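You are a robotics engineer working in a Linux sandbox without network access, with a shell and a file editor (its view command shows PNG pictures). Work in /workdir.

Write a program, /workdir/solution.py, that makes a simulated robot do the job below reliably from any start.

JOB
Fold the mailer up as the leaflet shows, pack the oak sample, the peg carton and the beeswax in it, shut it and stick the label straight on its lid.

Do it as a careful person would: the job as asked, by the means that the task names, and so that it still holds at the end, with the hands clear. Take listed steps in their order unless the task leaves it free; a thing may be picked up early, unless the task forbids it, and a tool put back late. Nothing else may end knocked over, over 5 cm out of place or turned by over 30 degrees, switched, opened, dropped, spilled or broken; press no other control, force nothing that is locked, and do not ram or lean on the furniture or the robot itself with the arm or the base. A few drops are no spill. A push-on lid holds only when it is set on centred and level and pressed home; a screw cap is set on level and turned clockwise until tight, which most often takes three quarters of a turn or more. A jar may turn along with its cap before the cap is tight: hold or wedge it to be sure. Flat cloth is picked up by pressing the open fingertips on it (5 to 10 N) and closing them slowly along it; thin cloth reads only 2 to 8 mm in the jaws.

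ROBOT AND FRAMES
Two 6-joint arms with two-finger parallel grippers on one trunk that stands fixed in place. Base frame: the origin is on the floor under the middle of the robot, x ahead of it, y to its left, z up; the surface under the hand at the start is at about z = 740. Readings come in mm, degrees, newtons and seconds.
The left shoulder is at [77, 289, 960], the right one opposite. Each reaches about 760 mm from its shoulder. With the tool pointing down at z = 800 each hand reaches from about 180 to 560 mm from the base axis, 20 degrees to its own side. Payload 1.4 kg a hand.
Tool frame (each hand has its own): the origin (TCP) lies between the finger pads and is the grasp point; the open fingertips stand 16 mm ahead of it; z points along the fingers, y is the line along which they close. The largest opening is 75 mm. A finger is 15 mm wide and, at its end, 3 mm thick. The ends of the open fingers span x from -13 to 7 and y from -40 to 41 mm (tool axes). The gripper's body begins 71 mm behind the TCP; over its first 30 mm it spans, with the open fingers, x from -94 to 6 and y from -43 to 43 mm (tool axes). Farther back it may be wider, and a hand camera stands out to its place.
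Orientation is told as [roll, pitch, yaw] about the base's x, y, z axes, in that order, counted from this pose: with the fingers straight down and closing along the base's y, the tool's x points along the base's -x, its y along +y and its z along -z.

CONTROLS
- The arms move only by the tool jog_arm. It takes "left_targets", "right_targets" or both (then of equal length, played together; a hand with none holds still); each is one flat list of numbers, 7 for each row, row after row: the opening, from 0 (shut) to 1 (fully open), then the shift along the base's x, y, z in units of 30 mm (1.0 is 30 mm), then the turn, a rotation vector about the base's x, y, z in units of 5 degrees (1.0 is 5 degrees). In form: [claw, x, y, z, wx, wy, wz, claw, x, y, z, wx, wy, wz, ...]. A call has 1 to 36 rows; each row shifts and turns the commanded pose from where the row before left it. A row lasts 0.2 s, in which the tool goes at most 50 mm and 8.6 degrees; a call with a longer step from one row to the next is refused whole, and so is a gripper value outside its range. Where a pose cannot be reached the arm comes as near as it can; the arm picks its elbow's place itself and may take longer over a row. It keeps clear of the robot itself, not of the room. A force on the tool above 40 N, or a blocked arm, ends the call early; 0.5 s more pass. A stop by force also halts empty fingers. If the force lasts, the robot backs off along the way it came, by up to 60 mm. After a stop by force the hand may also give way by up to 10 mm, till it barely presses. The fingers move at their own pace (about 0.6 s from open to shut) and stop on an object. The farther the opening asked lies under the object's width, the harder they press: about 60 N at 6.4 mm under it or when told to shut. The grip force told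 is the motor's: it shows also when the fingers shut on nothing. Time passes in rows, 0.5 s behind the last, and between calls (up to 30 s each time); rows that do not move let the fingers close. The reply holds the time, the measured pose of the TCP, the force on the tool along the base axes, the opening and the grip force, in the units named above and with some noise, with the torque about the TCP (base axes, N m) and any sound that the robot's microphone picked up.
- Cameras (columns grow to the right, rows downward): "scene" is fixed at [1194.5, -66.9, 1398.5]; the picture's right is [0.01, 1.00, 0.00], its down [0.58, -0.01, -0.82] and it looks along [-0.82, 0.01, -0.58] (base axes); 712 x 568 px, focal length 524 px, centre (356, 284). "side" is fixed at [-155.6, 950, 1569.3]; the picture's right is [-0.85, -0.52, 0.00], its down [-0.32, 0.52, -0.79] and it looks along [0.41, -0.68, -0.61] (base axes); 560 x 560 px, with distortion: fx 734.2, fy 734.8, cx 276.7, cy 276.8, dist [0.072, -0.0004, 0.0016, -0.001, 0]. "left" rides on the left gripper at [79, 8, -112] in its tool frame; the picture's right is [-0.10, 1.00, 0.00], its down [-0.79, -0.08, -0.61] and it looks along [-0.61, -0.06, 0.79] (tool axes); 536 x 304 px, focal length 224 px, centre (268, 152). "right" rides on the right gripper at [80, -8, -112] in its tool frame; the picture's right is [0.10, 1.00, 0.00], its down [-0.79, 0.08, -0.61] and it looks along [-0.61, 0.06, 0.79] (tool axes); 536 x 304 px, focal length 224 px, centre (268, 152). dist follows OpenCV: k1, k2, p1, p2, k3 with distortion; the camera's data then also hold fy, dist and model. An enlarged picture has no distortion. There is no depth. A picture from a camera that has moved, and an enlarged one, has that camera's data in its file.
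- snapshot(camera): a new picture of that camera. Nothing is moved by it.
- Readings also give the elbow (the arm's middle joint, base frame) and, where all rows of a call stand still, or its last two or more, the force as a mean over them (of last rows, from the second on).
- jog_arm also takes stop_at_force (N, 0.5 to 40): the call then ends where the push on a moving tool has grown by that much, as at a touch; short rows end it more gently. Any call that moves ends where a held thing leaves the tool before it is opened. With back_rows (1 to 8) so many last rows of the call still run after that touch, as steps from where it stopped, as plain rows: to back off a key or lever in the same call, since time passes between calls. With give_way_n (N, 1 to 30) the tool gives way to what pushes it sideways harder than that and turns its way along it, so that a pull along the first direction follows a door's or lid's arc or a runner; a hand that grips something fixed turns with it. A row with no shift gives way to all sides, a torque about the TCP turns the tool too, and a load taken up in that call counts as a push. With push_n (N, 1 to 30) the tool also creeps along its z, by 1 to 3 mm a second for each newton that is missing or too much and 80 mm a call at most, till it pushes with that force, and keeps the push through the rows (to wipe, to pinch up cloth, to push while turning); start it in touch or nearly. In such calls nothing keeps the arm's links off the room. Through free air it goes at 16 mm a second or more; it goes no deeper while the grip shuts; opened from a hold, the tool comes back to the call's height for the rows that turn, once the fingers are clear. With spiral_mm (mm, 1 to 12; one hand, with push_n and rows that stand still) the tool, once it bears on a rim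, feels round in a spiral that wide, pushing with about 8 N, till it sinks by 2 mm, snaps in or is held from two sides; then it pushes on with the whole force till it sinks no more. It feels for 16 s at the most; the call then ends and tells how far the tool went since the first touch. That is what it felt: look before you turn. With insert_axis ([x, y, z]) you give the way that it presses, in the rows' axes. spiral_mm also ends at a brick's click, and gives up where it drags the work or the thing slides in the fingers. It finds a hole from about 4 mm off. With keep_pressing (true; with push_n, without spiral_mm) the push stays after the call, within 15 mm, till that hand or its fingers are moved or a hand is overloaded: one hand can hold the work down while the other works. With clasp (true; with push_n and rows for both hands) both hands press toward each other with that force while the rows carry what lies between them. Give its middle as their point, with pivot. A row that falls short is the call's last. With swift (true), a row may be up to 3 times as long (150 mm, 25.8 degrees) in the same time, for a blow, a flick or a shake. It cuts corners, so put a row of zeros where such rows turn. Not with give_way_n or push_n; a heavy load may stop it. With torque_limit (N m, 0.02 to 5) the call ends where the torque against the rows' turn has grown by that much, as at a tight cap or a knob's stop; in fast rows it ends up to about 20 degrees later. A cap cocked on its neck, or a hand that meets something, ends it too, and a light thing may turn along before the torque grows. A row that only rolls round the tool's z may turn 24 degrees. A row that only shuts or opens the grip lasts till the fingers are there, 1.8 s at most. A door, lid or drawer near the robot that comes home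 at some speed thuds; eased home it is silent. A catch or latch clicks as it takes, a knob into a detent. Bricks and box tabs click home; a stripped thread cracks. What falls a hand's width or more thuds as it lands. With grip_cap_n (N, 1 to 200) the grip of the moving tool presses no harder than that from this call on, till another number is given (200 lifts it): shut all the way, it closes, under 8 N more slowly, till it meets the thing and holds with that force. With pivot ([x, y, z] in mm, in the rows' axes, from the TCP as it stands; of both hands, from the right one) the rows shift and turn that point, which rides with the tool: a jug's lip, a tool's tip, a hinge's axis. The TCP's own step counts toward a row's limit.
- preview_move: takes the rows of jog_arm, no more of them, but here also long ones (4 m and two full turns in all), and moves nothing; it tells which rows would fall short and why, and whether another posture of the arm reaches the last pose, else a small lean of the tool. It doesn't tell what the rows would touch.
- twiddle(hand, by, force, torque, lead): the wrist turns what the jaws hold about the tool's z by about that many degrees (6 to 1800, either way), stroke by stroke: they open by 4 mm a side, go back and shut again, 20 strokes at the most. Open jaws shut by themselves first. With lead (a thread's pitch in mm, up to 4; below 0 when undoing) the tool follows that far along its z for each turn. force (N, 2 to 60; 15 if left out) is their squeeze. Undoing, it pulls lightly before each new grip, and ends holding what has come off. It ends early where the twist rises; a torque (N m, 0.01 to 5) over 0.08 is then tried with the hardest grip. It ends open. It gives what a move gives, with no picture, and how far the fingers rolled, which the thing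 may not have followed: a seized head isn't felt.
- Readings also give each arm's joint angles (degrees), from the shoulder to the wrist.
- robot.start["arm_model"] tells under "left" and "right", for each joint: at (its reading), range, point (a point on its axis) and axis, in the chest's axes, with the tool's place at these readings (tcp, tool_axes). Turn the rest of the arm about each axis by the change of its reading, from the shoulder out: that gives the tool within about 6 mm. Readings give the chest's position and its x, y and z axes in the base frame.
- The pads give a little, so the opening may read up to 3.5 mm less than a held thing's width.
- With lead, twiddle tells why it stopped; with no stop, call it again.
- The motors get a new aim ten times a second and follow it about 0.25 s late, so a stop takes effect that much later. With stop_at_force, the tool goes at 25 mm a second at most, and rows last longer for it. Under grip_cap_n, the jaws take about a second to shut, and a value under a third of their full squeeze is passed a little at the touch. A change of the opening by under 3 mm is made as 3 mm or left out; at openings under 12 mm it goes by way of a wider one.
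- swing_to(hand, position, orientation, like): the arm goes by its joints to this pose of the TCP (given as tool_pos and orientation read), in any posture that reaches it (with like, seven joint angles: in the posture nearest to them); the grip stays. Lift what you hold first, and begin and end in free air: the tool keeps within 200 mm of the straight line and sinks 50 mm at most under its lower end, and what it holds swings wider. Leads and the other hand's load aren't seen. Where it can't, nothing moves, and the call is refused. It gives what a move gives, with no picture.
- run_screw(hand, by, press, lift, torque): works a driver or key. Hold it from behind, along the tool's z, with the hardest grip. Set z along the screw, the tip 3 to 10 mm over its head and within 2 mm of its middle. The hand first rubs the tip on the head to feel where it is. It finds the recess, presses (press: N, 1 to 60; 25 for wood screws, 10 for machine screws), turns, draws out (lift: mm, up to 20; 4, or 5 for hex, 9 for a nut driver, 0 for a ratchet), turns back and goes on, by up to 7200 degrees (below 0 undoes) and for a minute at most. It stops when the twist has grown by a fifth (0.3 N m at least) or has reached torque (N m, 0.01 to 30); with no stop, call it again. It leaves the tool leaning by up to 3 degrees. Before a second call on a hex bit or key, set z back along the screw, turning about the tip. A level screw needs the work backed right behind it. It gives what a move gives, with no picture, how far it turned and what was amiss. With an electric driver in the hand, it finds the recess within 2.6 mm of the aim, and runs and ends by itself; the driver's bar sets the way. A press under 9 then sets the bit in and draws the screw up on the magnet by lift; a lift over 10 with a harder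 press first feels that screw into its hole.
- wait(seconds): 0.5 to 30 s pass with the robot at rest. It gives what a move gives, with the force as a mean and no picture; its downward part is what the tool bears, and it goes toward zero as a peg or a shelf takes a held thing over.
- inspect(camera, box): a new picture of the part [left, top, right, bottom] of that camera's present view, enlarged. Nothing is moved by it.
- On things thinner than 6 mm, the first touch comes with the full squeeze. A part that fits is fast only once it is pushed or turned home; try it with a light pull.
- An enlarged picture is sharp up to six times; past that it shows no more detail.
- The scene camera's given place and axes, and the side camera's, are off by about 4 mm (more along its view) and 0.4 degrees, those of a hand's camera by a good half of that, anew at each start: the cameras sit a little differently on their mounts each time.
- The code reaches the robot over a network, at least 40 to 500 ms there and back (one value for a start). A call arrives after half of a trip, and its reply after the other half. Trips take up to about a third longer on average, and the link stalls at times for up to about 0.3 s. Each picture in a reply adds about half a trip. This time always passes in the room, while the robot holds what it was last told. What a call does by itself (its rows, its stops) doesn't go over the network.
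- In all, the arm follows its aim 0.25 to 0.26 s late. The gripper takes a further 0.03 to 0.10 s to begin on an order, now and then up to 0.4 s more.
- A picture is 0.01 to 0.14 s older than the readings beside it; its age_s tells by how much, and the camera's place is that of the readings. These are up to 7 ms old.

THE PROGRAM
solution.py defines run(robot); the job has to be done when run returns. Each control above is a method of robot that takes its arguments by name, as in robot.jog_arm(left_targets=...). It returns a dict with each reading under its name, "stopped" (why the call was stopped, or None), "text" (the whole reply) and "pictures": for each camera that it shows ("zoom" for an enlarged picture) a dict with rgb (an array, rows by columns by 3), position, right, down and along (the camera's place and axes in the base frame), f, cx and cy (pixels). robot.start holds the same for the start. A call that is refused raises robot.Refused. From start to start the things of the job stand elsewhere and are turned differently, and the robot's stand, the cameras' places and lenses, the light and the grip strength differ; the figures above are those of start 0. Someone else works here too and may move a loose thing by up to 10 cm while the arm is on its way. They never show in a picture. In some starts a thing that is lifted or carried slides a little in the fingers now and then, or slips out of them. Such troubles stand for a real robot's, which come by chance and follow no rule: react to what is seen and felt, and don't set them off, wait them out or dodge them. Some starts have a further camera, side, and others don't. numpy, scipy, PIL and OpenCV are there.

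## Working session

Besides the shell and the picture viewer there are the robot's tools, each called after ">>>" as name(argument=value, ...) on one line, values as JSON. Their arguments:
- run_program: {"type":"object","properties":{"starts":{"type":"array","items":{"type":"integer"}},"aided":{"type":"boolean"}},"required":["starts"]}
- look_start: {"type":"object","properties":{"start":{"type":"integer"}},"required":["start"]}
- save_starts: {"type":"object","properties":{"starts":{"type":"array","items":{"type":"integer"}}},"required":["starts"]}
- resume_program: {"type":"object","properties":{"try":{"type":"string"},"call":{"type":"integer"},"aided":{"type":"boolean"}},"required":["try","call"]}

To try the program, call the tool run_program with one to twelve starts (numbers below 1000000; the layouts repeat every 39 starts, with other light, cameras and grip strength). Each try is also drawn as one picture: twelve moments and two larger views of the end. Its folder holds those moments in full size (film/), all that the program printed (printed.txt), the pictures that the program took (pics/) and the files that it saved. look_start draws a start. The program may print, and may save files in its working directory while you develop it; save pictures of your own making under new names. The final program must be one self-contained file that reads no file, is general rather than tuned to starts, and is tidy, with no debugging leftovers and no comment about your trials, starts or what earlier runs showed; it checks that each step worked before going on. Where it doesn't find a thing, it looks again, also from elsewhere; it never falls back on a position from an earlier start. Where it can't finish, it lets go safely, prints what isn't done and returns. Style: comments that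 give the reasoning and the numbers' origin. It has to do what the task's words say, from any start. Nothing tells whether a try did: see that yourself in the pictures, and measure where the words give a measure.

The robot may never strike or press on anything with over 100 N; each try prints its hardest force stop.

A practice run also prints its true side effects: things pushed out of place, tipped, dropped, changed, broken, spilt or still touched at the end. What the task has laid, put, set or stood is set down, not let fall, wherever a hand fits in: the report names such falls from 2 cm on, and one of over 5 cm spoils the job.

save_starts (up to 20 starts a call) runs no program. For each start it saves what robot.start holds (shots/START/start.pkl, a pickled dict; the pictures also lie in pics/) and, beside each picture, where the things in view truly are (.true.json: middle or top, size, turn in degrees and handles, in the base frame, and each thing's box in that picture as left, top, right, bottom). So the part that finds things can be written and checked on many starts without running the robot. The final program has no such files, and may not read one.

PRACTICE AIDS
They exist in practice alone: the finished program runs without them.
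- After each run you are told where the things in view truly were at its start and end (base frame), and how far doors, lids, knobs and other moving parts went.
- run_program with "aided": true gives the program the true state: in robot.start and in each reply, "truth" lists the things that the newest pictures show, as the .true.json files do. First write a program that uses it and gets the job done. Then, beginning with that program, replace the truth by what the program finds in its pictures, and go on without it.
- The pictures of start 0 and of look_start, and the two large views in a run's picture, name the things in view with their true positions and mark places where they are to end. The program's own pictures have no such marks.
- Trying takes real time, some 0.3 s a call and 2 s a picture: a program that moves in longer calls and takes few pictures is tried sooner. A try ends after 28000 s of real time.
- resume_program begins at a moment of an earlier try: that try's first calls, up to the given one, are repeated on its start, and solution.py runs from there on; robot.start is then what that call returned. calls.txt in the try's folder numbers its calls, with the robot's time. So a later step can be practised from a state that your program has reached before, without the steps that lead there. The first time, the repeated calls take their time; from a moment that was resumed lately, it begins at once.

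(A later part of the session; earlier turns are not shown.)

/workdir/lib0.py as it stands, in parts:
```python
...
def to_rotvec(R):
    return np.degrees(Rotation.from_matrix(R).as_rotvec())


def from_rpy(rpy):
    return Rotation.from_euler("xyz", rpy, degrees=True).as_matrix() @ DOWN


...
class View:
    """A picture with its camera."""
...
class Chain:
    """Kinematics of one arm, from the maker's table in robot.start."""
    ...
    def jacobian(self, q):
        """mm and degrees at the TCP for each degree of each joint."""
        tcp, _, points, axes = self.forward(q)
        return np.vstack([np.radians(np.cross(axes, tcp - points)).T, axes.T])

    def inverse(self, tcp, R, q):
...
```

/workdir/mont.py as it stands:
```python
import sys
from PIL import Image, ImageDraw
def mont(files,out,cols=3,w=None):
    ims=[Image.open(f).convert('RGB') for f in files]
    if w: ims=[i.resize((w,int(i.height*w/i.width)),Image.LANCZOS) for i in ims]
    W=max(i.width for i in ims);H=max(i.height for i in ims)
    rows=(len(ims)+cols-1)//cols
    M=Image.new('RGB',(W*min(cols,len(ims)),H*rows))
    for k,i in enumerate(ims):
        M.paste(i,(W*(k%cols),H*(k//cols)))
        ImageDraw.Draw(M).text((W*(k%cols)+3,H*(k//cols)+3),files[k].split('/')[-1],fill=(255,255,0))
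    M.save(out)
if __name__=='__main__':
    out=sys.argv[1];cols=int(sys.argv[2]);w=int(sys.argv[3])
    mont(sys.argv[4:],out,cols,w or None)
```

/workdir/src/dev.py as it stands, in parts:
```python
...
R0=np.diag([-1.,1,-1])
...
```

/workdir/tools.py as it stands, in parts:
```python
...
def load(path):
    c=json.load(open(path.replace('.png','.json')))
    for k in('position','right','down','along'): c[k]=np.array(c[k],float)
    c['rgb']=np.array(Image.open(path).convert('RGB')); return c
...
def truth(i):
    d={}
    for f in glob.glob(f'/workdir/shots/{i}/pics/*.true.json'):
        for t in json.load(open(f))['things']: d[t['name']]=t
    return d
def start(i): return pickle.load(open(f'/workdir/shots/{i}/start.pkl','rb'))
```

```bash
cd /workdir
cat > t3.py <<'E'
from lib0 import *; from tools import truth; import pickle
np.set_printoptions(precision=1,suppress=True,linewidth=200)
for i,hh,N in ((32,'left',14),(30,'left',14),(30,'right',7)):
    s,log=pickle.load(open(f'runs/011_start{i}/log.pkl','rb'))
    prev=None
    for r in [r for r in log if r['hand']==hh][:N]:
        h=r['hand'];ch=Chain(s,h)
        v0=View(s['pictures'][h]);R0=from_rpy(s[h+'_orientation']);p0=np.array(s[h+'_tool_pos'])
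        v=View(r['pictures'][h]);R=v.axes.T@v0.axes@R0;tip=v.position-R@R0.T@(v0.position-p0)
        R=Rotation.from_matrix(R).as_matrix()
        q,_=ch.inverse(tip,R,ch.at); p,Rc=r['cmd']; qc,_=ch.inverse(p,Rc,q)
        if prev is not None:
            pp,Rp=prev
            dp,dr=p-pp,to_rotvec(Rc@Rp.T)
            if np.linalg.norm(dp)<1: dp,dr=-last[0]*.25,-last[1]*.25
            last=dp,dr
            print(i,h[0],'dir',np.linalg.solve(ch.jacobian(qc),np.r_[dp,dr]).round().astype(int),'lag',np.round(q-qc,2).tolist())
        prev=p,Rc
E
python3 t3.py
```

```text
32 l dir [ 11 -17  42 -17  26   1] lag [-0.37, 1.05, -0.75, 0.44, -0.69, -0.11]
32 l dir [-13   4  -3   1 -26  47] lag [0.23, -0.67, 0.76, -0.63, 0.75, -0.53]
32 l dir [  3  -1   1   0   6 -12] lag [-0.31, -0.37, 0.45, -0.52, -0.44, 0.38]
32 l dir [ 12 -13  27 -25  11 -80] lag [-0.23, 0.78, -0.72, 0.78, -0.6, 0.48]
32 l dir [-27 -16  18 -24 -36 -12] lag [0.07, 0.65, 0.03, 0.14, 0.67, 0.16]
32 l dir [-21 -10  16   8 -14  66] lag [0.15, 0.78, -0.35, -0.81, 0.45, -0.41]
32 l dir [  5   3  -4  -2   3 -16] lag [-0.44, -1.01, 1.21, 0.08, -0.5, 0.52]
32 l dir [ 11   7   6 -24  15  -6] lag [-0.33, -1.28, 0.67, -0.22, -0.6, 0.28]
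32 l dir [  9  31 -57  44 -18 -16] lag [-0.45, -1.15, 1.04, -0.95, 0.43, 0.31]
32 l dir [-22  14 -25  12  -2  34] lag [0.07, -1.28, 1.39, -1.08, 0.65, -0.21]
32 l dir [ 5 -4  6 -3  1 -9] lag [-0.1, 0.6, 0.4, 0.04, -0.05, 0.55]
32 l dir [ 32 -25  49 -20  32 -22] lag [-0.24, 0.54, -0.11, 0.35, -0.62, 0.34]
32 l dir [ 15   1   0 -23   4 -46] lag [-0.45, -0.85, 0.76, 0.3, -0.69, 0.2]
30 l dir [ -9 -20  20 -20  -5  16] lag [0.3, 1.14, -0.57, 0.5, 0.75, -0.4]
30 l dir [ -8   7   0  -7 -11  39] lag [0.35, -0.69, 0.64, 0.2, 0.52, -0.29]
30 l dir [  2  -2   0   2   3 -10] lag [-0.25, 1.01, -0.01, -0.04, -0.52, 0.64]
30 l dir [ -5 -23  34 -17  26 -78] lag [0.1, 0.76, -0.41, 0.48, -0.6, 0.36]
30 l dir [ -4 -30  38 -35 -21  -2] lag [-0.09, 0.51, -0.44, 0.73, 0.17, 0.03]
30 l dir [-24  15 -10  13 -22  81] lag [0.29, -0.26, -0.13, -0.01, 0.5, -0.33]
30 l dir [  6  -4   2  -3   5 -20] lag [-0.2, 1.52, -0.62, 0.58, -0.48, 0.47]
30 l dir [ 30 -13  37 -26  28 -68] lag [-0.43, 1.16, -0.72, 0.74, -0.74, 0.32]
30 l dir [-3 -1  1  7  8 -9] lag [0.06, 1.02, -0.3, -0.64, -0.26, 0.28]
30 l dir [-32 -32  58 -65 -30  63] lag [0.37, 1.1, -0.75, 0.34, 0.97, -0.29]
30 l dir [  8   8 -15  16   7 -16] lag [-0.24, -0.16, 0.1, -0.29, -0.58, 0.5]
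30 l dir [ 17 -13  15 -20  24 -58] lag [-0.38, 0.94, -0.53, 0.44, -0.52, 0.55]
30 l dir [ 12  -4   3   6  -2 119] lag [-0.71, 0.27, -0.3, 0.04, -0.33, -0.64]
30 r dir [ 36 -35  51 -59  45 172] lag [-0.49, 1.03, -1.1, 1.72, -0.77, -0.49]
30 r dir [-13  -6  17  -9   3 -28] lag [0.1, 0.66, -0.48, 1.14, -0.55, 0.23]
30 r dir [ 3  1 -4  2 -1  7] lag [-0.67, -0.69, 0.64, -0.14, -0.1, -0.72]
30 r dir [  6  44 -76  61  12 -10] lag [-0.28, -1.47, 1.31, -1.0, -0.6, 0.43]
30 r dir [   7  -20   43  -36   -2 -111] lag [-0.29, 0.31, 1.05, -0.1, -0.63, 0.62]
30 r dir [ -7 -16  14   7   8 -11] lag [0.26, -0.06, 1.7, -1.62, -0.54, 0.36]
```

```bash
cd /workdir && ls && cat src/geo.py src/fit0.py src/kin.py
```

```text
__pycache__
lib0.py
mk.sh
mont.py
pics
runs
shots
solution.py
src
start0
t1.py
t2.py
t3.py
tmp
tools.py
import numpy as np
import cv2
from scipy.spatial.transform import Rotation

X, Y, Z = np.eye(3)
TABLE = 740.0
CARD = 3.0
DOWN = np.diag([-1.0, 1.0, -1.0])


def unit(v):
    v = np.asarray(v, float)
    return v / np.linalg.norm(v)


def turn(axis, degrees):
    return Rotation.from_rotvec(unit(axis) * np.radians(degrees)).as_matrix()


def from_rotvec(degrees):
    return Rotation.from_rotvec(np.radians(degrees)).as_matrix()


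def to_rotvec(R):
    return np.degrees(Rotation.from_matrix(R).as_rotvec())


def from_rpy(rpy):
    return Rotation.from_euler("xyz", rpy, degrees=True).as_matrix() @ DOWN


def mirrored(half):
    return half + [(-u, v) for u, v in reversed(half)]


def blank_panels():
    """name -> (parent, point on the crease, crease axis, outline)."""
    notch = [(11 * np.cos(a), -127.5 + 11 * np.sin(a)) for a in np.radians([0, 35, 70])]
    corner = [(55 + 22 * np.cos(a), 283 + 22 * np.sin(a)) for a in np.radians([0, 22, 45, 68, 90])]
    panels = {
        "floor": (None, (0, 0), X, mirrored([(93.2, -59), (93.2, 59)])),
        "front": ("floor", (0, -59), -X, mirrored(notch[::-1] + [(90.3, -127.5), (90.3, -59)])),
        "back": ("floor", (0, 59), X, mirrored([(90.3, 59), (90.3, 128)])),
        "lid": ("back", (0, 128), X, mirrored([(82.4, 128), (82.4, 243)])),
        "tuck": ("lid", (0, 243), X, mirrored([(77, 243)] + corner)),
    }
    ear = [(90, 62), (141, 62), (144, 65), (144, 110.5), (119, 124), (90, 125.3)]
    one_side = {
        "front ear": ("front", 90, [(u, -v) for u, v in ear]),
        "back ear": ("back", 90, ear),
        "outer": ("floor", 93.2, [(93.2, -60.2), (162.3, -60.2), (162.3, 60.2), (93.2, 60.2)]),
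        "top": ("outer", 162.3, [(162.3, -56.3), (169.2, -56), (169.2, 56), (162.3, 56.3)]),
        "inner": ("top", 169.2, [(169.2, -56), (235.3, -52.8), (235.3, 52.8), (169.2, 56)]),
        "wing": ("lid", 81.7, [(81.7, 130.5), (91, 131.5), (99, 135), (110.5, 143.5), (123, 156),
                               (136, 172), (141, 180), (141, 214.5), (81.7, 236)]),
    }
    for side, s in (("right", 1), ("left", -1)):
        for name, (parent, crease, outline) in one_side.items():
            parent = f"{side} {parent}" if parent in one_side else parent
            panels[f"{side} {name}"] = (parent, (s * crease, 0), -s * Y, [(s * u, v) for u, v in outline])
    return {name: (parent, np.array([*at, CARD / 2]), axis, np.array([(u, v, CARD / 2) for u, v in outline]))
            for name, (parent, at, axis, outline) in panels.items()}


PANELS = blank_panels()
CREASES = [name for name in PANELS if name != "floor"]


def axis_turn(axis, degrees):
    c, s = np.cos(np.radians(degrees)), np.sin(np.radians(degrees))
    x, y, z = axis
    K = np.array([[0, -z, y], [z, 0, -x], [-y, x, 0]])
    return np.eye(3) + s * K + (1 - c) * K @ K


def panel_frames(pose, angles):
    """name -> (R, t) that carry flat blank coordinates into the base frame."""
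    frames = {"floor": (axis_turn(Z, pose[2]), np.array([pose[0], pose[1], TABLE]))}
    for name in CREASES:
        parent, at, axis, _ = PANELS[name]
        R, t = frames[parent]
        fold = axis_turn(axis, angles.get(name, 0.0))
        frames[name] = (R @ fold, t + R @ (at - fold @ at))
    return frames


class View:
    """A picture with its camera."""

    def __init__(self, picture):
        self.rgb = np.asarray(picture["rgb"])
        self.position = np.array(picture["position"], float)
        self.axes = np.array([picture["right"], picture["down"], picture["along"]], float)
        self.f = np.array([picture["f"], picture.get("fy", picture["f"])])
        self.centre = np.array([picture["cx"], picture["cy"]]) - 0.5
        self.dist = picture.get("dist")
        self.size = np.array(self.rgb.shape[1::-1])

    def project(self, points):
        d = (np.asarray(points, float) - self.position) @ self.axes.T
        xy = d[..., :2] / np.maximum(d[..., 2:], 1e-3)
        if self.dist is not None:
            k1, k2, p1, p2, k3 = self.dist
            x, y = xy[..., 0], xy[..., 1]
            r2 = np.minimum(x * x + y * y, 2.0)
            k = 1 + r2 * (k1 + r2 * (k2 + r2 * k3))
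            xy = np.stack([x * k + 2 * p1 * x * y + p2 * (r2 + 2 * x * x),
                           y * k + 2 * p2 * x * y + p1 * (r2 + 2 * y * y)], -1)
        return xy * self.f + self.centre

    def depth(self, points):
        return (np.asarray(points, float) - self.position) @ self.axes[2]

    def moved(self, R, about, shift):
        other = object.__new__(View)
        other.__dict__.update(self.__dict__)
        other.position = about + R @ (self.position - about) + shift
        other.axes = self.axes @ R.T
        return other


def edge_samples(spacing=4.0):
    samples = {}
    for name, (_, _, _, outline) in PANELS.items():
        nxt = np.roll(outline, -1, 0)
        sense = np.sign(np.cross(outline, nxt)[:, 2].sum())
        points, normals = [], []
        for a, b in zip(outline, nxt):
            length = np.linalg.norm(b - a)
            n = max(1, int(length / spacing))
            points += [a + (b - a) * (k + 0.5) / n for k in range(n)]
            normals += [sense * np.cross(b - a, Z) / length] * n
        samples[name] = (np.array(points), np.array(normals))
    return samples


EDGES = edge_samples()


def blueness(rgb):
    f = cv2.GaussianBlur(rgb.astype(np.float32), (0, 0), 0.7) + 5
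    return np.log(f[..., 2] / f[..., 0])


def pick(image, points):
    p = points.astype(np.float32).reshape(-1, points.shape[-2], 2)
    out = cv2.remap(image, p[..., 0], p[..., 1], cv2.INTER_LINEAR, borderMode=cv2.BORDER_CONSTANT, borderValue=np.nan)
    return out.reshape(points.shape[:-1])


def fill(mask, view, polygon, value=1):
    """Fills a polygon in space, cut off at the camera's near plane."""
    depth = view.depth(polygon) - 15
    kept = []
    for k in range(len(polygon)):
        if (depth[k - 1] > 0) != (depth[k] > 0):
            kept.append(polygon[k - 1] + (polygon[k] - polygon[k - 1]) * depth[k - 1] / (depth[k - 1] - depth[k]))
        if depth[k] > 0:
            kept.append(polygon[k])
    if len(kept) > 2:
        cv2.fillPoly(mask, [np.round(view.project(np.array(kept)) * 8).astype(np.int32)], value, shift=3)


def silhouette(view, frames):
    mask = np.zeros(view.size[::-1], np.uint8)
    faces = {}
    for name, (R, t) in frames.items():
        outline = PANELS[name][3]
        faces[name] = Z * CARD / 2 * np.sign((view.position - R @ outline[0] - t) @ R[:, 2])
        fill(mask, view, (outline + faces[name]) @ R.T + t)
    mask = cv2.morphologyEx(mask, cv2.MORPH_CLOSE, np.ones((3, 3), np.uint8))
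    found = []
    for name, (R, t) in frames.items():
        local, out = EDGES[name]
        local = local + faces[name]
        points = local @ R.T + t
        p = view.project(points)
        along = view.project(points + np.cross(Z, out) @ R.T) - p
        normal = np.stack([along[:, 1], -along[:, 0]], 1) / np.maximum(np.linalg.norm(along, axis=1, keepdims=True), 1e-9)
        normal *= np.sign(((view.project(points + out @ R.T) - p) * normal).sum(1))[:, None]
        scale = view.f[0] / np.maximum(view.depth(points), 1)
        probe = np.round(p + normal * np.maximum(2.5, 3.5 * scale)[:, None]).astype(int)
        near = np.round(p + normal * 2.5).astype(int)
        ok = (view.depth(points) > 30) & np.all((probe >= 0) & (probe < view.size) & (near >= 0) & (near < view.size), 1)
        ok[ok] = (mask[probe[ok, 1], probe[ok, 0]] == 0) & (mask[near[ok, 1], near[ok, 0]] == 0)
        if ok.any():
            found.append((name, local[ok], p[ok], normal[ok], scale[ok]))
    return found, mask


def find_edges(blue, levels, p, normal, scale, reach):
    """Offsets (px) of the nearest step from card to table along each normal."""
    card, wood = levels
    n = int(min(np.max(scale) * reach, 90)) + 10
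    steps = np.arange(-n, n + 1)
    line = pick(blue, p[:, None] + normal[:, None] * steps[None, :, None])
    is_card = line > card
    is_wood = line < wood
    k = np.arange(3, len(steps) - 9)
    edge = is_card[:, k] & is_card[:, k - 1] & is_card[:, k - 3] & ~is_card[:, k + 1]
    edge &= is_wood[:, k + 3] | is_wood[:, k + 5] | is_wood[:, k + 8]
    cost = np.where(edge, np.abs(steps[k] + 0.5), 1e9)
    best = k[cost.argmin(1)]
    rows = np.arange(len(p))
    a, b = line[rows, best], line[rows, best + 1]
    offset = steps[best] + (a - card) / np.maximum(a - b, 1e-6)
    return offset, (cost.min(1) < np.maximum(scale * reach, 2)) & np.isfinite(offset)


def fit(view, pose, angles, about, sigma, free=(), reaches=(30, 30, 20, 20, 12, 8, 5, 3, 3), levels=(0.3, -0.15), x0=None):
    blue = blueness(view.rgb)
    sig = np.array(list(sigma) + [s for _, s in free], float)
    x = np.zeros(len(sig)) if x0 is None else np.array(x0, float)

    def state(x):
        a = dict(angles)
        for k, (name, _) in enumerate(free):
            a[name] = a.get(name, 0) + x[6 + k]
        return view.moved(from_rotvec(x[3:6]), about, x[:3]), panel_frames(pose, a)

    for reach in reaches:
        v, frames = state(x)
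        found, _ = silhouette(v, frames)
        if not found:
            return x, 0, 99, None
        p, normal, scale = (np.concatenate([f[k] for f in found]) for k in (2, 3, 4))
        offset, ok = find_edges(blue, levels, p, normal, scale, reach)
        if ok.sum() < 10:
            return x, 0, 99, None
        def pixels(x):
            v, frames = state(x)
            return (v.project(np.concatenate([f[1] @ frames[f[0]][0].T + frames[f[0]][1] for f in found])) * normal).sum(1)[ok] / scale[ok]
        base = pixels(x)
        J = np.stack([(pixels(x + e * 0.05) - base) / 0.05 for e in np.eye(len(x))], 1)
        r = offset[ok] / scale[ok]
        dx = np.zeros(len(x))
        width = reach / 3
        for _ in range(5):
            w = 1 / (1 + ((r - J @ dx) / width) ** 2) ** 2 / width ** 2 / 4
            H = J.T @ (J * w[:, None]) + np.diag(sig ** -2)
            dx = np.linalg.solve(H, J.T @ (w * r) - x / sig ** 2)
        x = x + dx
    res = r - J @ dx
    return x, int((np.abs(res) < 1).sum()), float(np.sqrt(np.mean(np.minimum(res ** 2, 4)))), dict(sd=np.sqrt(np.diag(np.linalg.inv(H))), p=p[ok], n=normal[ok], off=offset[ok], res=res, total=len(ok), state=state(x))


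def draw(view, frames):
    im = view.rgb.copy()
    for name, (R, t) in frames.items():
        P = PANELS[name][3] @ R.T + t
        if view.depth(P).min() > 10:
            cv2.polylines(im, [np.round(view.project(P) * 8).astype(np.int32)], True, (255, 255, 0), 1, cv2.LINE_AA, shift=3)
    return im


class Chain:
    """Kinematics of one arm, from the maker's table in robot.start."""

    def __init__(self, start, hand):
        model = start["arm_model"][hand]
        real = [0, 1, 3, 4, 5, 6]
        chest, axes = np.array(start["chest position"], float), np.array(start["chest axes"], float).T
        self.at = np.array(model["at"])[real]
        self.limits = np.array(model["range"])[real]
        self.points = np.array(model["point"])[real] @ axes.T + chest
        self.axes = np.array([unit(a) for a in np.array(model["axis"])[real] @ axes.T])
        self.tcp = axes @ model["tcp"] + chest
        u, _, vt = np.linalg.svd(axes @ np.array(model["tool_axes"]).T)
        self.R = u @ vt

    def forward(self, q):
        """TCP, tool axes, and each joint's point and axis."""
        R, t = np.eye(3), np.zeros(3)
        points, axes = [], []
        for point, axis, change in zip(self.points, self.axes, q - self.at):
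            points.append(R @ point + t)
            axes.append(R @ axis)
            step = axis_turn(axis, change)
            R, t = R @ step, t + R @ (point - step @ point)
        return R @ self.tcp + t, R @ self.R, np.array(points), np.array(axes)

    def jacobian(self, q):
        """mm and degrees at the TCP for each degree of each joint."""
        tcp, _, points, axes = self.forward(q)
        return np.vstack([np.radians(np.cross(axes, tcp - points)).T, axes.T])

    def inverse(self, tcp, R, q):
        weight = np.array([1, 1, 1, 4, 4, 4.0])
        for _ in range(40):
            p, now, _, _ = self.forward(q)
            miss = np.r_[tcp - p, to_rotvec(R @ now.T)] * weight
            if np.abs(miss).max() < 0.05:
                break
            J = self.jacobian(q) * weight[:, None]
            step = np.linalg.solve(J.T @ J + 0.05 * np.eye(6), J.T @ miss)
            q = np.clip(q + step * min(1, 20 / np.abs(step).max()), *self.limits.T)
        return q, np.abs(miss).max()
```

```bash
cd /workdir && cat src/dev.py && cat tools.py mk.sh && ls runs | tail -20 && cat src/e3.py
```

```text
import numpy as np, json
from scipy.spatial.transform import Rotation as Rot
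R0=np.diag([-1.,1,-1])
def rpy2R(o): return Rot.from_euler('xyz',o,degrees=True).as_matrix()@R0
def R2rpy(R): return Rot.from_matrix(R@R0).as_euler('xyz',degrees=True)
def rv(ax,deg): return Rot.from_rotvec(np.array(ax,float)/np.linalg.norm(ax)*np.radians(deg)).as_matrix()
X,Y,Z=np.eye(3)
def proj(c,P):
    d=np.array(P)-c['position']; z=d@c['along']
    return np.array([c['cx']+c['f']*(d@c['right'])/z, c['cy']+c['f']*(d@c['down'])/z]), z
class Dev:
    def __init__(s,robot,cams=None):
        s.robot=robot; s.r=robot.start
        s.cams=cams or {k:v for k,v in robot.start['pictures'].items() if k in('scene','side')}
        s.cmd={h:[*s.pose(h),s.r[h+'_width']/75] for h in('left','right')}
        s.tr={}; s.n=0; s.upd(s.r)
    def upd(s,r):
        for t in r.get('truth',[]): s.tr[t['name']]=t
        s.fresh=[t['name'] for t in r.get('truth',[])]
    def pose(s,h): return np.array(s.r[h+'_tool_pos'],float),rpy2R(s.r[h+'_orientation'])
    def tip(s,h):
        p,R=s.pose(h); return p+16*R[:,2]
    def frame(s):
        m=s.tr['mailer']; return np.array([*m['centre'][:2],740.]),rv(Z,m['yaw'])
    def zoom(s,name,P,half):
        c=s.cams[name]; p,z=proj(c,P); h=half*c['f']/z
        r=s.robot.inspect(camera=name,box=[int(p[0]-h),int(p[1]-h),int(p[0]+h),int(p[1]+h)]); s.n+=1; s.upd(r); return r
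    def snap(s,name):
        r=s.robot.snapshot(camera=name); s.n+=1; s.upd(r); return r
    def path(s,step=20,astep=6,tail=0,kw={},**hands):
        """hands: list of (pos,R,opening) waypoints"""
        rows={h:[] for h in hands}
        n=len(next(iter(hands.values())))
        for i in range(n):
            k=1
            for h,w in hands.items():
                p,R,o=w[i]; c=s.cmd[h]
                k=max(k,np.ceil(np.linalg.norm(p-c[0])/step-1e-6),np.ceil(np.degrees(Rot.from_matrix(R@c[1].T).magnitude())/astep-1e-6))
            for h,w in hands.items():
                p,R,o=w[i]; c=s.cmd[h]
                rows[h]+=[[o,*((p-c[0])/k/30),*(np.degrees(Rot.from_matrix(R@c[1].T).as_rotvec())/k/5)]]*int(k)
                s.cmd[h]=[np.array(p,float),R,o]
        for h in hands: rows[h]+=[[s.cmd[h][2],0,0,0,0,0,0]]*tail
        N=len(rows[h])
        for a in range(0,N,36):
            s.r=s.robot.jog_arm(**{h+'_targets':[float(x) for row in rows[h][a:a+36] for x in row] for h in hands},**kw); s.n+=1; s.upd(s.r)
            if s.r['stopped']:
                print('  STOP',s.r['stopped'])
                for h in hands: s.cmd[h][:2]=s.pose(h)
                break
        extra=[l for l in s.r['text'].split('\n') if not any(l.startswith(k) for k in('clock','left_','right_','chest','left joints allow','right joints allow'))]
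        if extra: print('  ',extra)
        return s.r
    def go(s,h,tip,R,o,**k): return s.path(**{h:[(np.array(tip)-16*R[:,2],R,o)]},**k)
    def show(s,tag,hs=('left','right')):
        c,M=s.frame(); m=s.tr['mailer']
        out=f"{s.n} {tag} t={s.r['clock']} M={m['centre']},{m['yaw']},{m['tilt']}"
        for h in hs:
            p,R=s.pose(h)
            out+=f" | {h[0]} tip{np.round(M.T@(s.tip(h)-c),1)} lag{np.round(M.T@(p-s.cmd[h][0]),1)} F{np.round(M.T@s.r[h+'_contact_force'],1)} w{s.r[h+'_width']}"
        out+=' '+' '.join(''.join(w[0] for w in n.split()[1:])+f"={s.tr[n]['now']:.0f}" for n in s.fresh if abs(s.tr[n].get('now',0))>=1)
        print(out)
import numpy as np, json, cv2, glob, pickle
from PIL import Image
def load(path):
    c=json.load(open(path.replace('.png','.json')))
    for k in('position','right','down','along'): c[k]=np.array(c[k],float)
    c['rgb']=np.array(Image.open(path).convert('RGB')); return c
def proj(c,P):
    d=np.asarray(P,float)-c['position']; z=d@c['along']
    return np.stack([c['cx']+c['f']*(d@c['right'])/z, c['cy']+c['f']*(d@c['down'])/z],-1)
def truth(i):
    d={}
    for f in glob.glob(f'/workdir/shots/{i}/pics/*.true.json'):
        for t in json.load(open(f))['things']: d[t['name']]=t
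    return d
def start(i): return pickle.load(open(f'/workdir/shots/{i}/start.pkl','rb'))
#!/bin/bash
# usage: mk.sh files... -> solution.py
cat "$@" > /workdir/solution.py; python3 -m py_compile /workdir/solution.py
003_start4
004_start32
005_start32
006_start32
007_start32
008_start32
009_start32
009_start7
010_start19
010_start32
010_start7
011_start30
011_start32
011_start4
import pickle
def run(robot):
    d=Dev(robot); c,M=d.frame(); log=[]
    rng=np.random.default_rng(1)
    ch={h:Chain(robot.start,h) for h in('left','right')}
    home={'left':(np.array([300,330,930.]),R0,1),'right':(np.array([300,-330,950.]),R0,1)}
    for h,o,s in(('left','right',1),('right','left',-1)):
        d.path(**{o:[home[o]]},step=45,astep=8)
        n=0
        while n<11:
            p=c+np.array([rng.uniform(-60,100),s*rng.uniform(-40,150),rng.uniform(90,170)])
            R=rv(X,rng.uniform(-35,35))@rv(Y,rng.uniform(-35,25))@rv(Z,-s*rng.uniform(-50,110))@R0
            q,miss=ch[h].inverse(p,R,ch[h].at)
            cam=p+R@[79,0,-112]; look=R@[-.61,0,.79]
            if miss>.1 or np.min(np.abs(q[:,None]-ch[h].limits))<5 or look[2]>-.6 or p[0]<290 or np.linalg.norm((cam+look*(740-cam[2])/look[2]-c)[:2])>170: continue
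            n+=1
            for k in range(2 if n%3==0 else 1):
                if k: d.path(**{h:[(p+prev*0+(p-prev)*.25,Rot.from_rotvec(Rot.from_matrix(R@Rp.T).as_rotvec()*.25).as_matrix()@R,1)]},step=45,astep=8)
                else: prev,Rp=d.cmd[h][:2]
                d.path(**{h:[(p,R,1)]},step=45,astep=8,tail=1)
                r=d.snap(h); r['hand']=h; r['cmd']=(p,R); log.append(r)
    pickle.dump((robot.start,log),open('log.pkl','wb'))
```

View /workdir/start0/pics/000_scene.png

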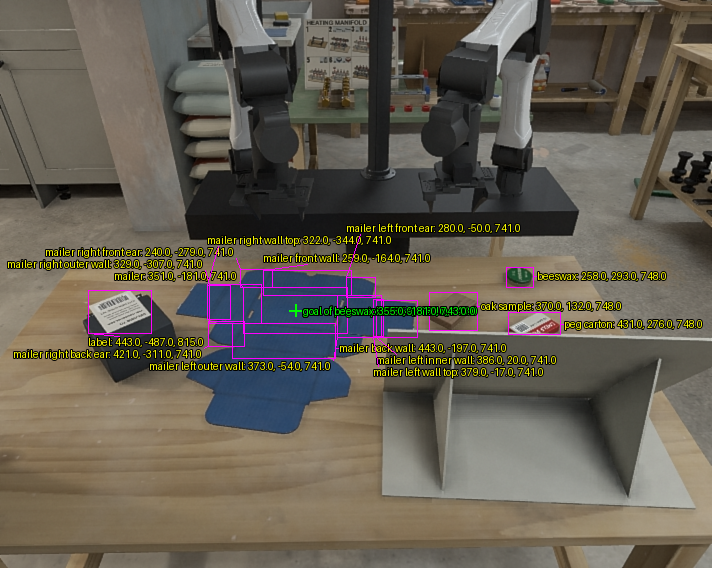

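```bash
cd /workdir && ls runs/003_start4/pics && cat t3.py && python3 -c "
from tools import *
t=truth(32)
for k,v in t.items(): print(k,v)
s=start(32); print(s.keys()); print(s['arm_model']['left'])
"
```

```text
000_left.json
000_left.png
000_right.json
000_right.png
000_scene.json
000_scene.png
000_side.json
000_side.png
001_zoom.json
001_zoom.png
002_zoom.json
002_zoom.png
003_zoom.json
003_zoom.png
004_zoom.json
004_zoom.png
005_zoom.json
005_zoom.png
006_zoom.json
006_zoom.png
007_zoom.json
007_zoom.png
008_zoom.json
008_zoom.png
009_zoom.json
009_zoom.png
010_zoom.json
010_zoom.png
011_zoom.json
011_zoom.png
012_zoom.json
012_zoom.png
013_zoom.json
013_zoom.png
014_zoom.json
014_zoom.png
from lib0 import *; from tools import truth; import pickle
np.set_printoptions(precision=1,suppress=True,linewidth=200)
for i,hh,N in ((32,'left',14),(30,'left',14),(30,'right',7)):
    s,log=pickle.load(open(f'runs/011_start{i}/log.pkl','rb'))
    prev=None
    for r in [r for r in log if r['hand']==hh][:N]:
        h=r['hand'];ch=Chain(s,h)
        v0=View(s['pictures'][h]);R0=from_rpy(s[h+'_orientation']);p0=np.array(s[h+'_tool_pos'])
        v=View(r['pictures'][h]);R=v.axes.T@v0.axes@R0;tip=v.position-R@R0.T@(v0.position-p0)
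        R=Rotation.from_matrix(R).as_matrix()
        q,_=ch.inverse(tip,R,ch.at); p,Rc=r['cmd']; qc,_=ch.inverse(p,Rc,q)
        if prev is not None:
            pp,Rp=prev
            dp,dr=p-pp,to_rotvec(Rc@Rp.T)
            if np.linalg.norm(dp)<1: dp,dr=-last[0]*.25,-last[1]*.25
            last=dp,dr
            print(i,h[0],'dir',np.linalg.solve(ch.jacobian(qc),np.r_[dp,dr]).round().astype(int),'lag',np.round(q-qc,2).tolist())
        prev=p,Rc
mailer {'name': 'mailer', 'centre': [353.0, -7.0, 741.0], 'size': [186.0, 118.0, 3.0], 'yaw': -92.0, 'tilt': 0, 'foot_top_z': [740.0, 743.0], 'box': [28, 31, 193, 120]}
oak sample {'name': 'oak sample', 'centre': [530.0, 212.0, 748.0], 'size': [95.0, 52.0, 16.0], 'yaw': 17.0, 'tilt': 0, 'foot_top_z': [740.0, 756.0], 'box': [254, 135, 297, 181]}
mailer inside {'name': 'mailer inside', 'top': [357.0, -7.0, 743.0], 'size': [142.0, 91.0], 'yaw': -92.0}
peg carton {'name': 'peg carton', 'centre': [457.0, 341.0, 748.0], 'size': [85.0, 50.0, 16.0], 'yaw': 40.0, 'tilt': 0, 'foot_top_z': [740.0, 756.0], 'box': [322, 94, 377, 145]}
beeswax {'name': 'beeswax', 'centre': [287.0, 333.0, 748.0], 'size': [54.0, 54.0, 17.0], 'yaw': 145.0, 'tilt': 0, 'foot_top_z': [740.0, 757.0], 'box': [339, 0, 389, 29]}
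label {'name': 'label', 'centre': [359.0, -343.0, 815.0], 'size': [76.0, 100.0, 0.0], 'yaw': -80.0, 'tilt': 0, 'foot_top_z': [814.0, 816.0]}
mailer left inner wall {'name': 'mailer left inner wall', 'centre': [359.0, 196.0, 741.0], 'handles': [[360.0, 223.0, 741.0]], 'moves': 'turns', 'axis': [1.0, -0.03, 0.0], 'pivot': [358.0, 162.0, 741.0], 'now': 0.0, 'shut_open': [90.0, 0.0], 'box': [227, 28, 283, 107]}
mailer right outer wall {'name': 'mailer right outer wall', 'centre': [349.0, -134.0, 741.0], 'moves': 'turns', 'axis': [-1.0, 0.03, 0.0], 'pivot': [350.0, -100.0, 741.0], 'now': -0.0, 'shut_open': [90.0, 0.0], 'box': [0, 41, 82, 123]}
mailer left wall top {'name': 'mailer left wall top', 'centre': [358.0, 159.0, 741.0], 'moves': 'turns', 'axis': [1.0, -0.03, 0.0], 'pivot': [358.0, 156.0, 741.0], 'now': 0.0, 'shut_open': [90.0, 0.0], 'box': [222, 29, 239, 108]}
mailer right front ear {'name': 'mailer right front ear', 'centre': [257.0, -120.0, 741.0], 'handles': [[261.0, -141.0, 741.0]], 'moves': 'turns', 'axis': [-1.0, 0.03, 0.0], 'pivot': [256.0, -94.0, 741.0], 'now': -0.0, 'shut_open': [90.0, 0.0], 'box': [0, 0, 29, 42]}
mailer right wall top {'name': 'mailer right wall top', 'centre': [348.0, -172.0, 741.0], 'moves': 'turns', 'axis': [-1.0, 0.03, 0.0], 'pivot': [348.0, -169.0, 741.0], 'now': 0.0, 'shut_open': [90.0, 0.0], 'box': [0, 73, 41, 121]}
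mailer left outer wall {'name': 'mailer left outer wall', 'centre': [357.0, 121.0, 741.0], 'moves': 'turns', 'axis': [1.0, -0.03, 0.0], 'pivot': [356.0, 87.0, 741.0], 'now': -0.0, 'shut_open': [90.0, 0.0], 'box': [168, 26, 236, 113]}
mailer right inner wall {'name': 'mailer right inner wall', 'centre': [347.0, -210.0, 741.0], 'handles': [[346.0, -236.0, 741.0]], 'moves': 'turns', 'axis': [-1.0, 0.03, 0.0], 'pivot': [348.0, -176.0, 741.0], 'now': 0.0, 'shut_open': [90.0, 0.0], 'box': [0, 79, 37, 122]}
mailer left front ear {'name': 'mailer left front ear', 'centre': [264.0, 112.0, 741.0], 'handles': [[269.0, 133.0, 741.0]], 'moves': 'turns', 'axis': [1.0, -0.03, 0.0], 'pivot': [261.0, 86.0, 741.0], 'now': -0.0, 'shut_open': [90.0, 0.0], 'box': [155, 0, 206, 29]}
mailer front wall {'name': 'mailer front wall', 'centre': [260.0, -4.0, 741.0], 'moves': 'turns', 'axis': [0.03, 1.0, 0.0], 'pivot': [294.0, -5.0, 741.0], 'now': 0.0, 'shut_open': [90.0, 0.0], 'box': [2, 0, 166, 43]}
mailer right back ear {'name': 'mailer right back ear', 'centre': [442.0, -125.0, 741.0], 'handles': [[437.0, -146.0, 741.0]], 'moves': 'turns', 'axis': [-1.0, 0.03, 0.0], 'pivot': [445.0, -99.0, 741.0], 'now': 0.0, 'shut_open': [90.0, 0.0], 'box': [55, 120, 105, 150]}
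dict_keys(['stopped', 'text', 'clock', 'left_tool_pos', 'left_orientation', 'left_contact_force', 'left_wrist_torque', 'left_width', 'left_grip_force', 'left_joint angles', 'left_elbow', 'right_tool_pos', 'right_orientation', 'right_contact_force', 'right_wrist_torque', 'right_width', 'right_grip_force', 'right_joint angles', 'right_elbow', 'chest position', 'chest axes', 'pictures', 'arm_model'])
{'at': [15.31, 12.42, 0.0, 96.62, 72.57, 90.66, 15.24], 'range': [[-148.0, 173.0], [-88.0, 118.0], [0.0, 0.0], [2.0, 175.0], [-88.0, 88.0], [2.0, 178.0], [-118.0, 118.0]], 'point': [[60.0, 300.0, -40.9], [79.3, 294.7, 0.0], [79.3, 294.7, 0.0], [134.0, 279.7, 257.8], [376.3, 213.4, 234.6], [412.4, 203.5, 159.5], [373.4, 214.6, 125.4]], 'axis': [[0.0, 0.0, -1.0], [0.2641, 0.9645, 0.0], [0.0, 0.0, 0.0], [0.2641, 0.9645, 0.0], [0.2641, 0.9645, 0.0], [0.9641, -0.264, -0.0281], [0.024, -0.0184, 0.9995]], 'slides': [False, False, False, False, False, False, False], 'tcp': [326.3, 217.1, -4.5], 'tool_axes': [[-0.9997, 0.0013, 0.0241], [0.0017, 0.9998, 0.0184], [-0.024, 0.0184, -0.9995]]}
```

```bash
cd /workdir && python3 mont.py tmp/m.png 3 536 runs/003_start4/pics/00[1-9]_zoom.png runs/003_start4/pics/01[0-4]_zoom.png
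```

```text
(no output)
```

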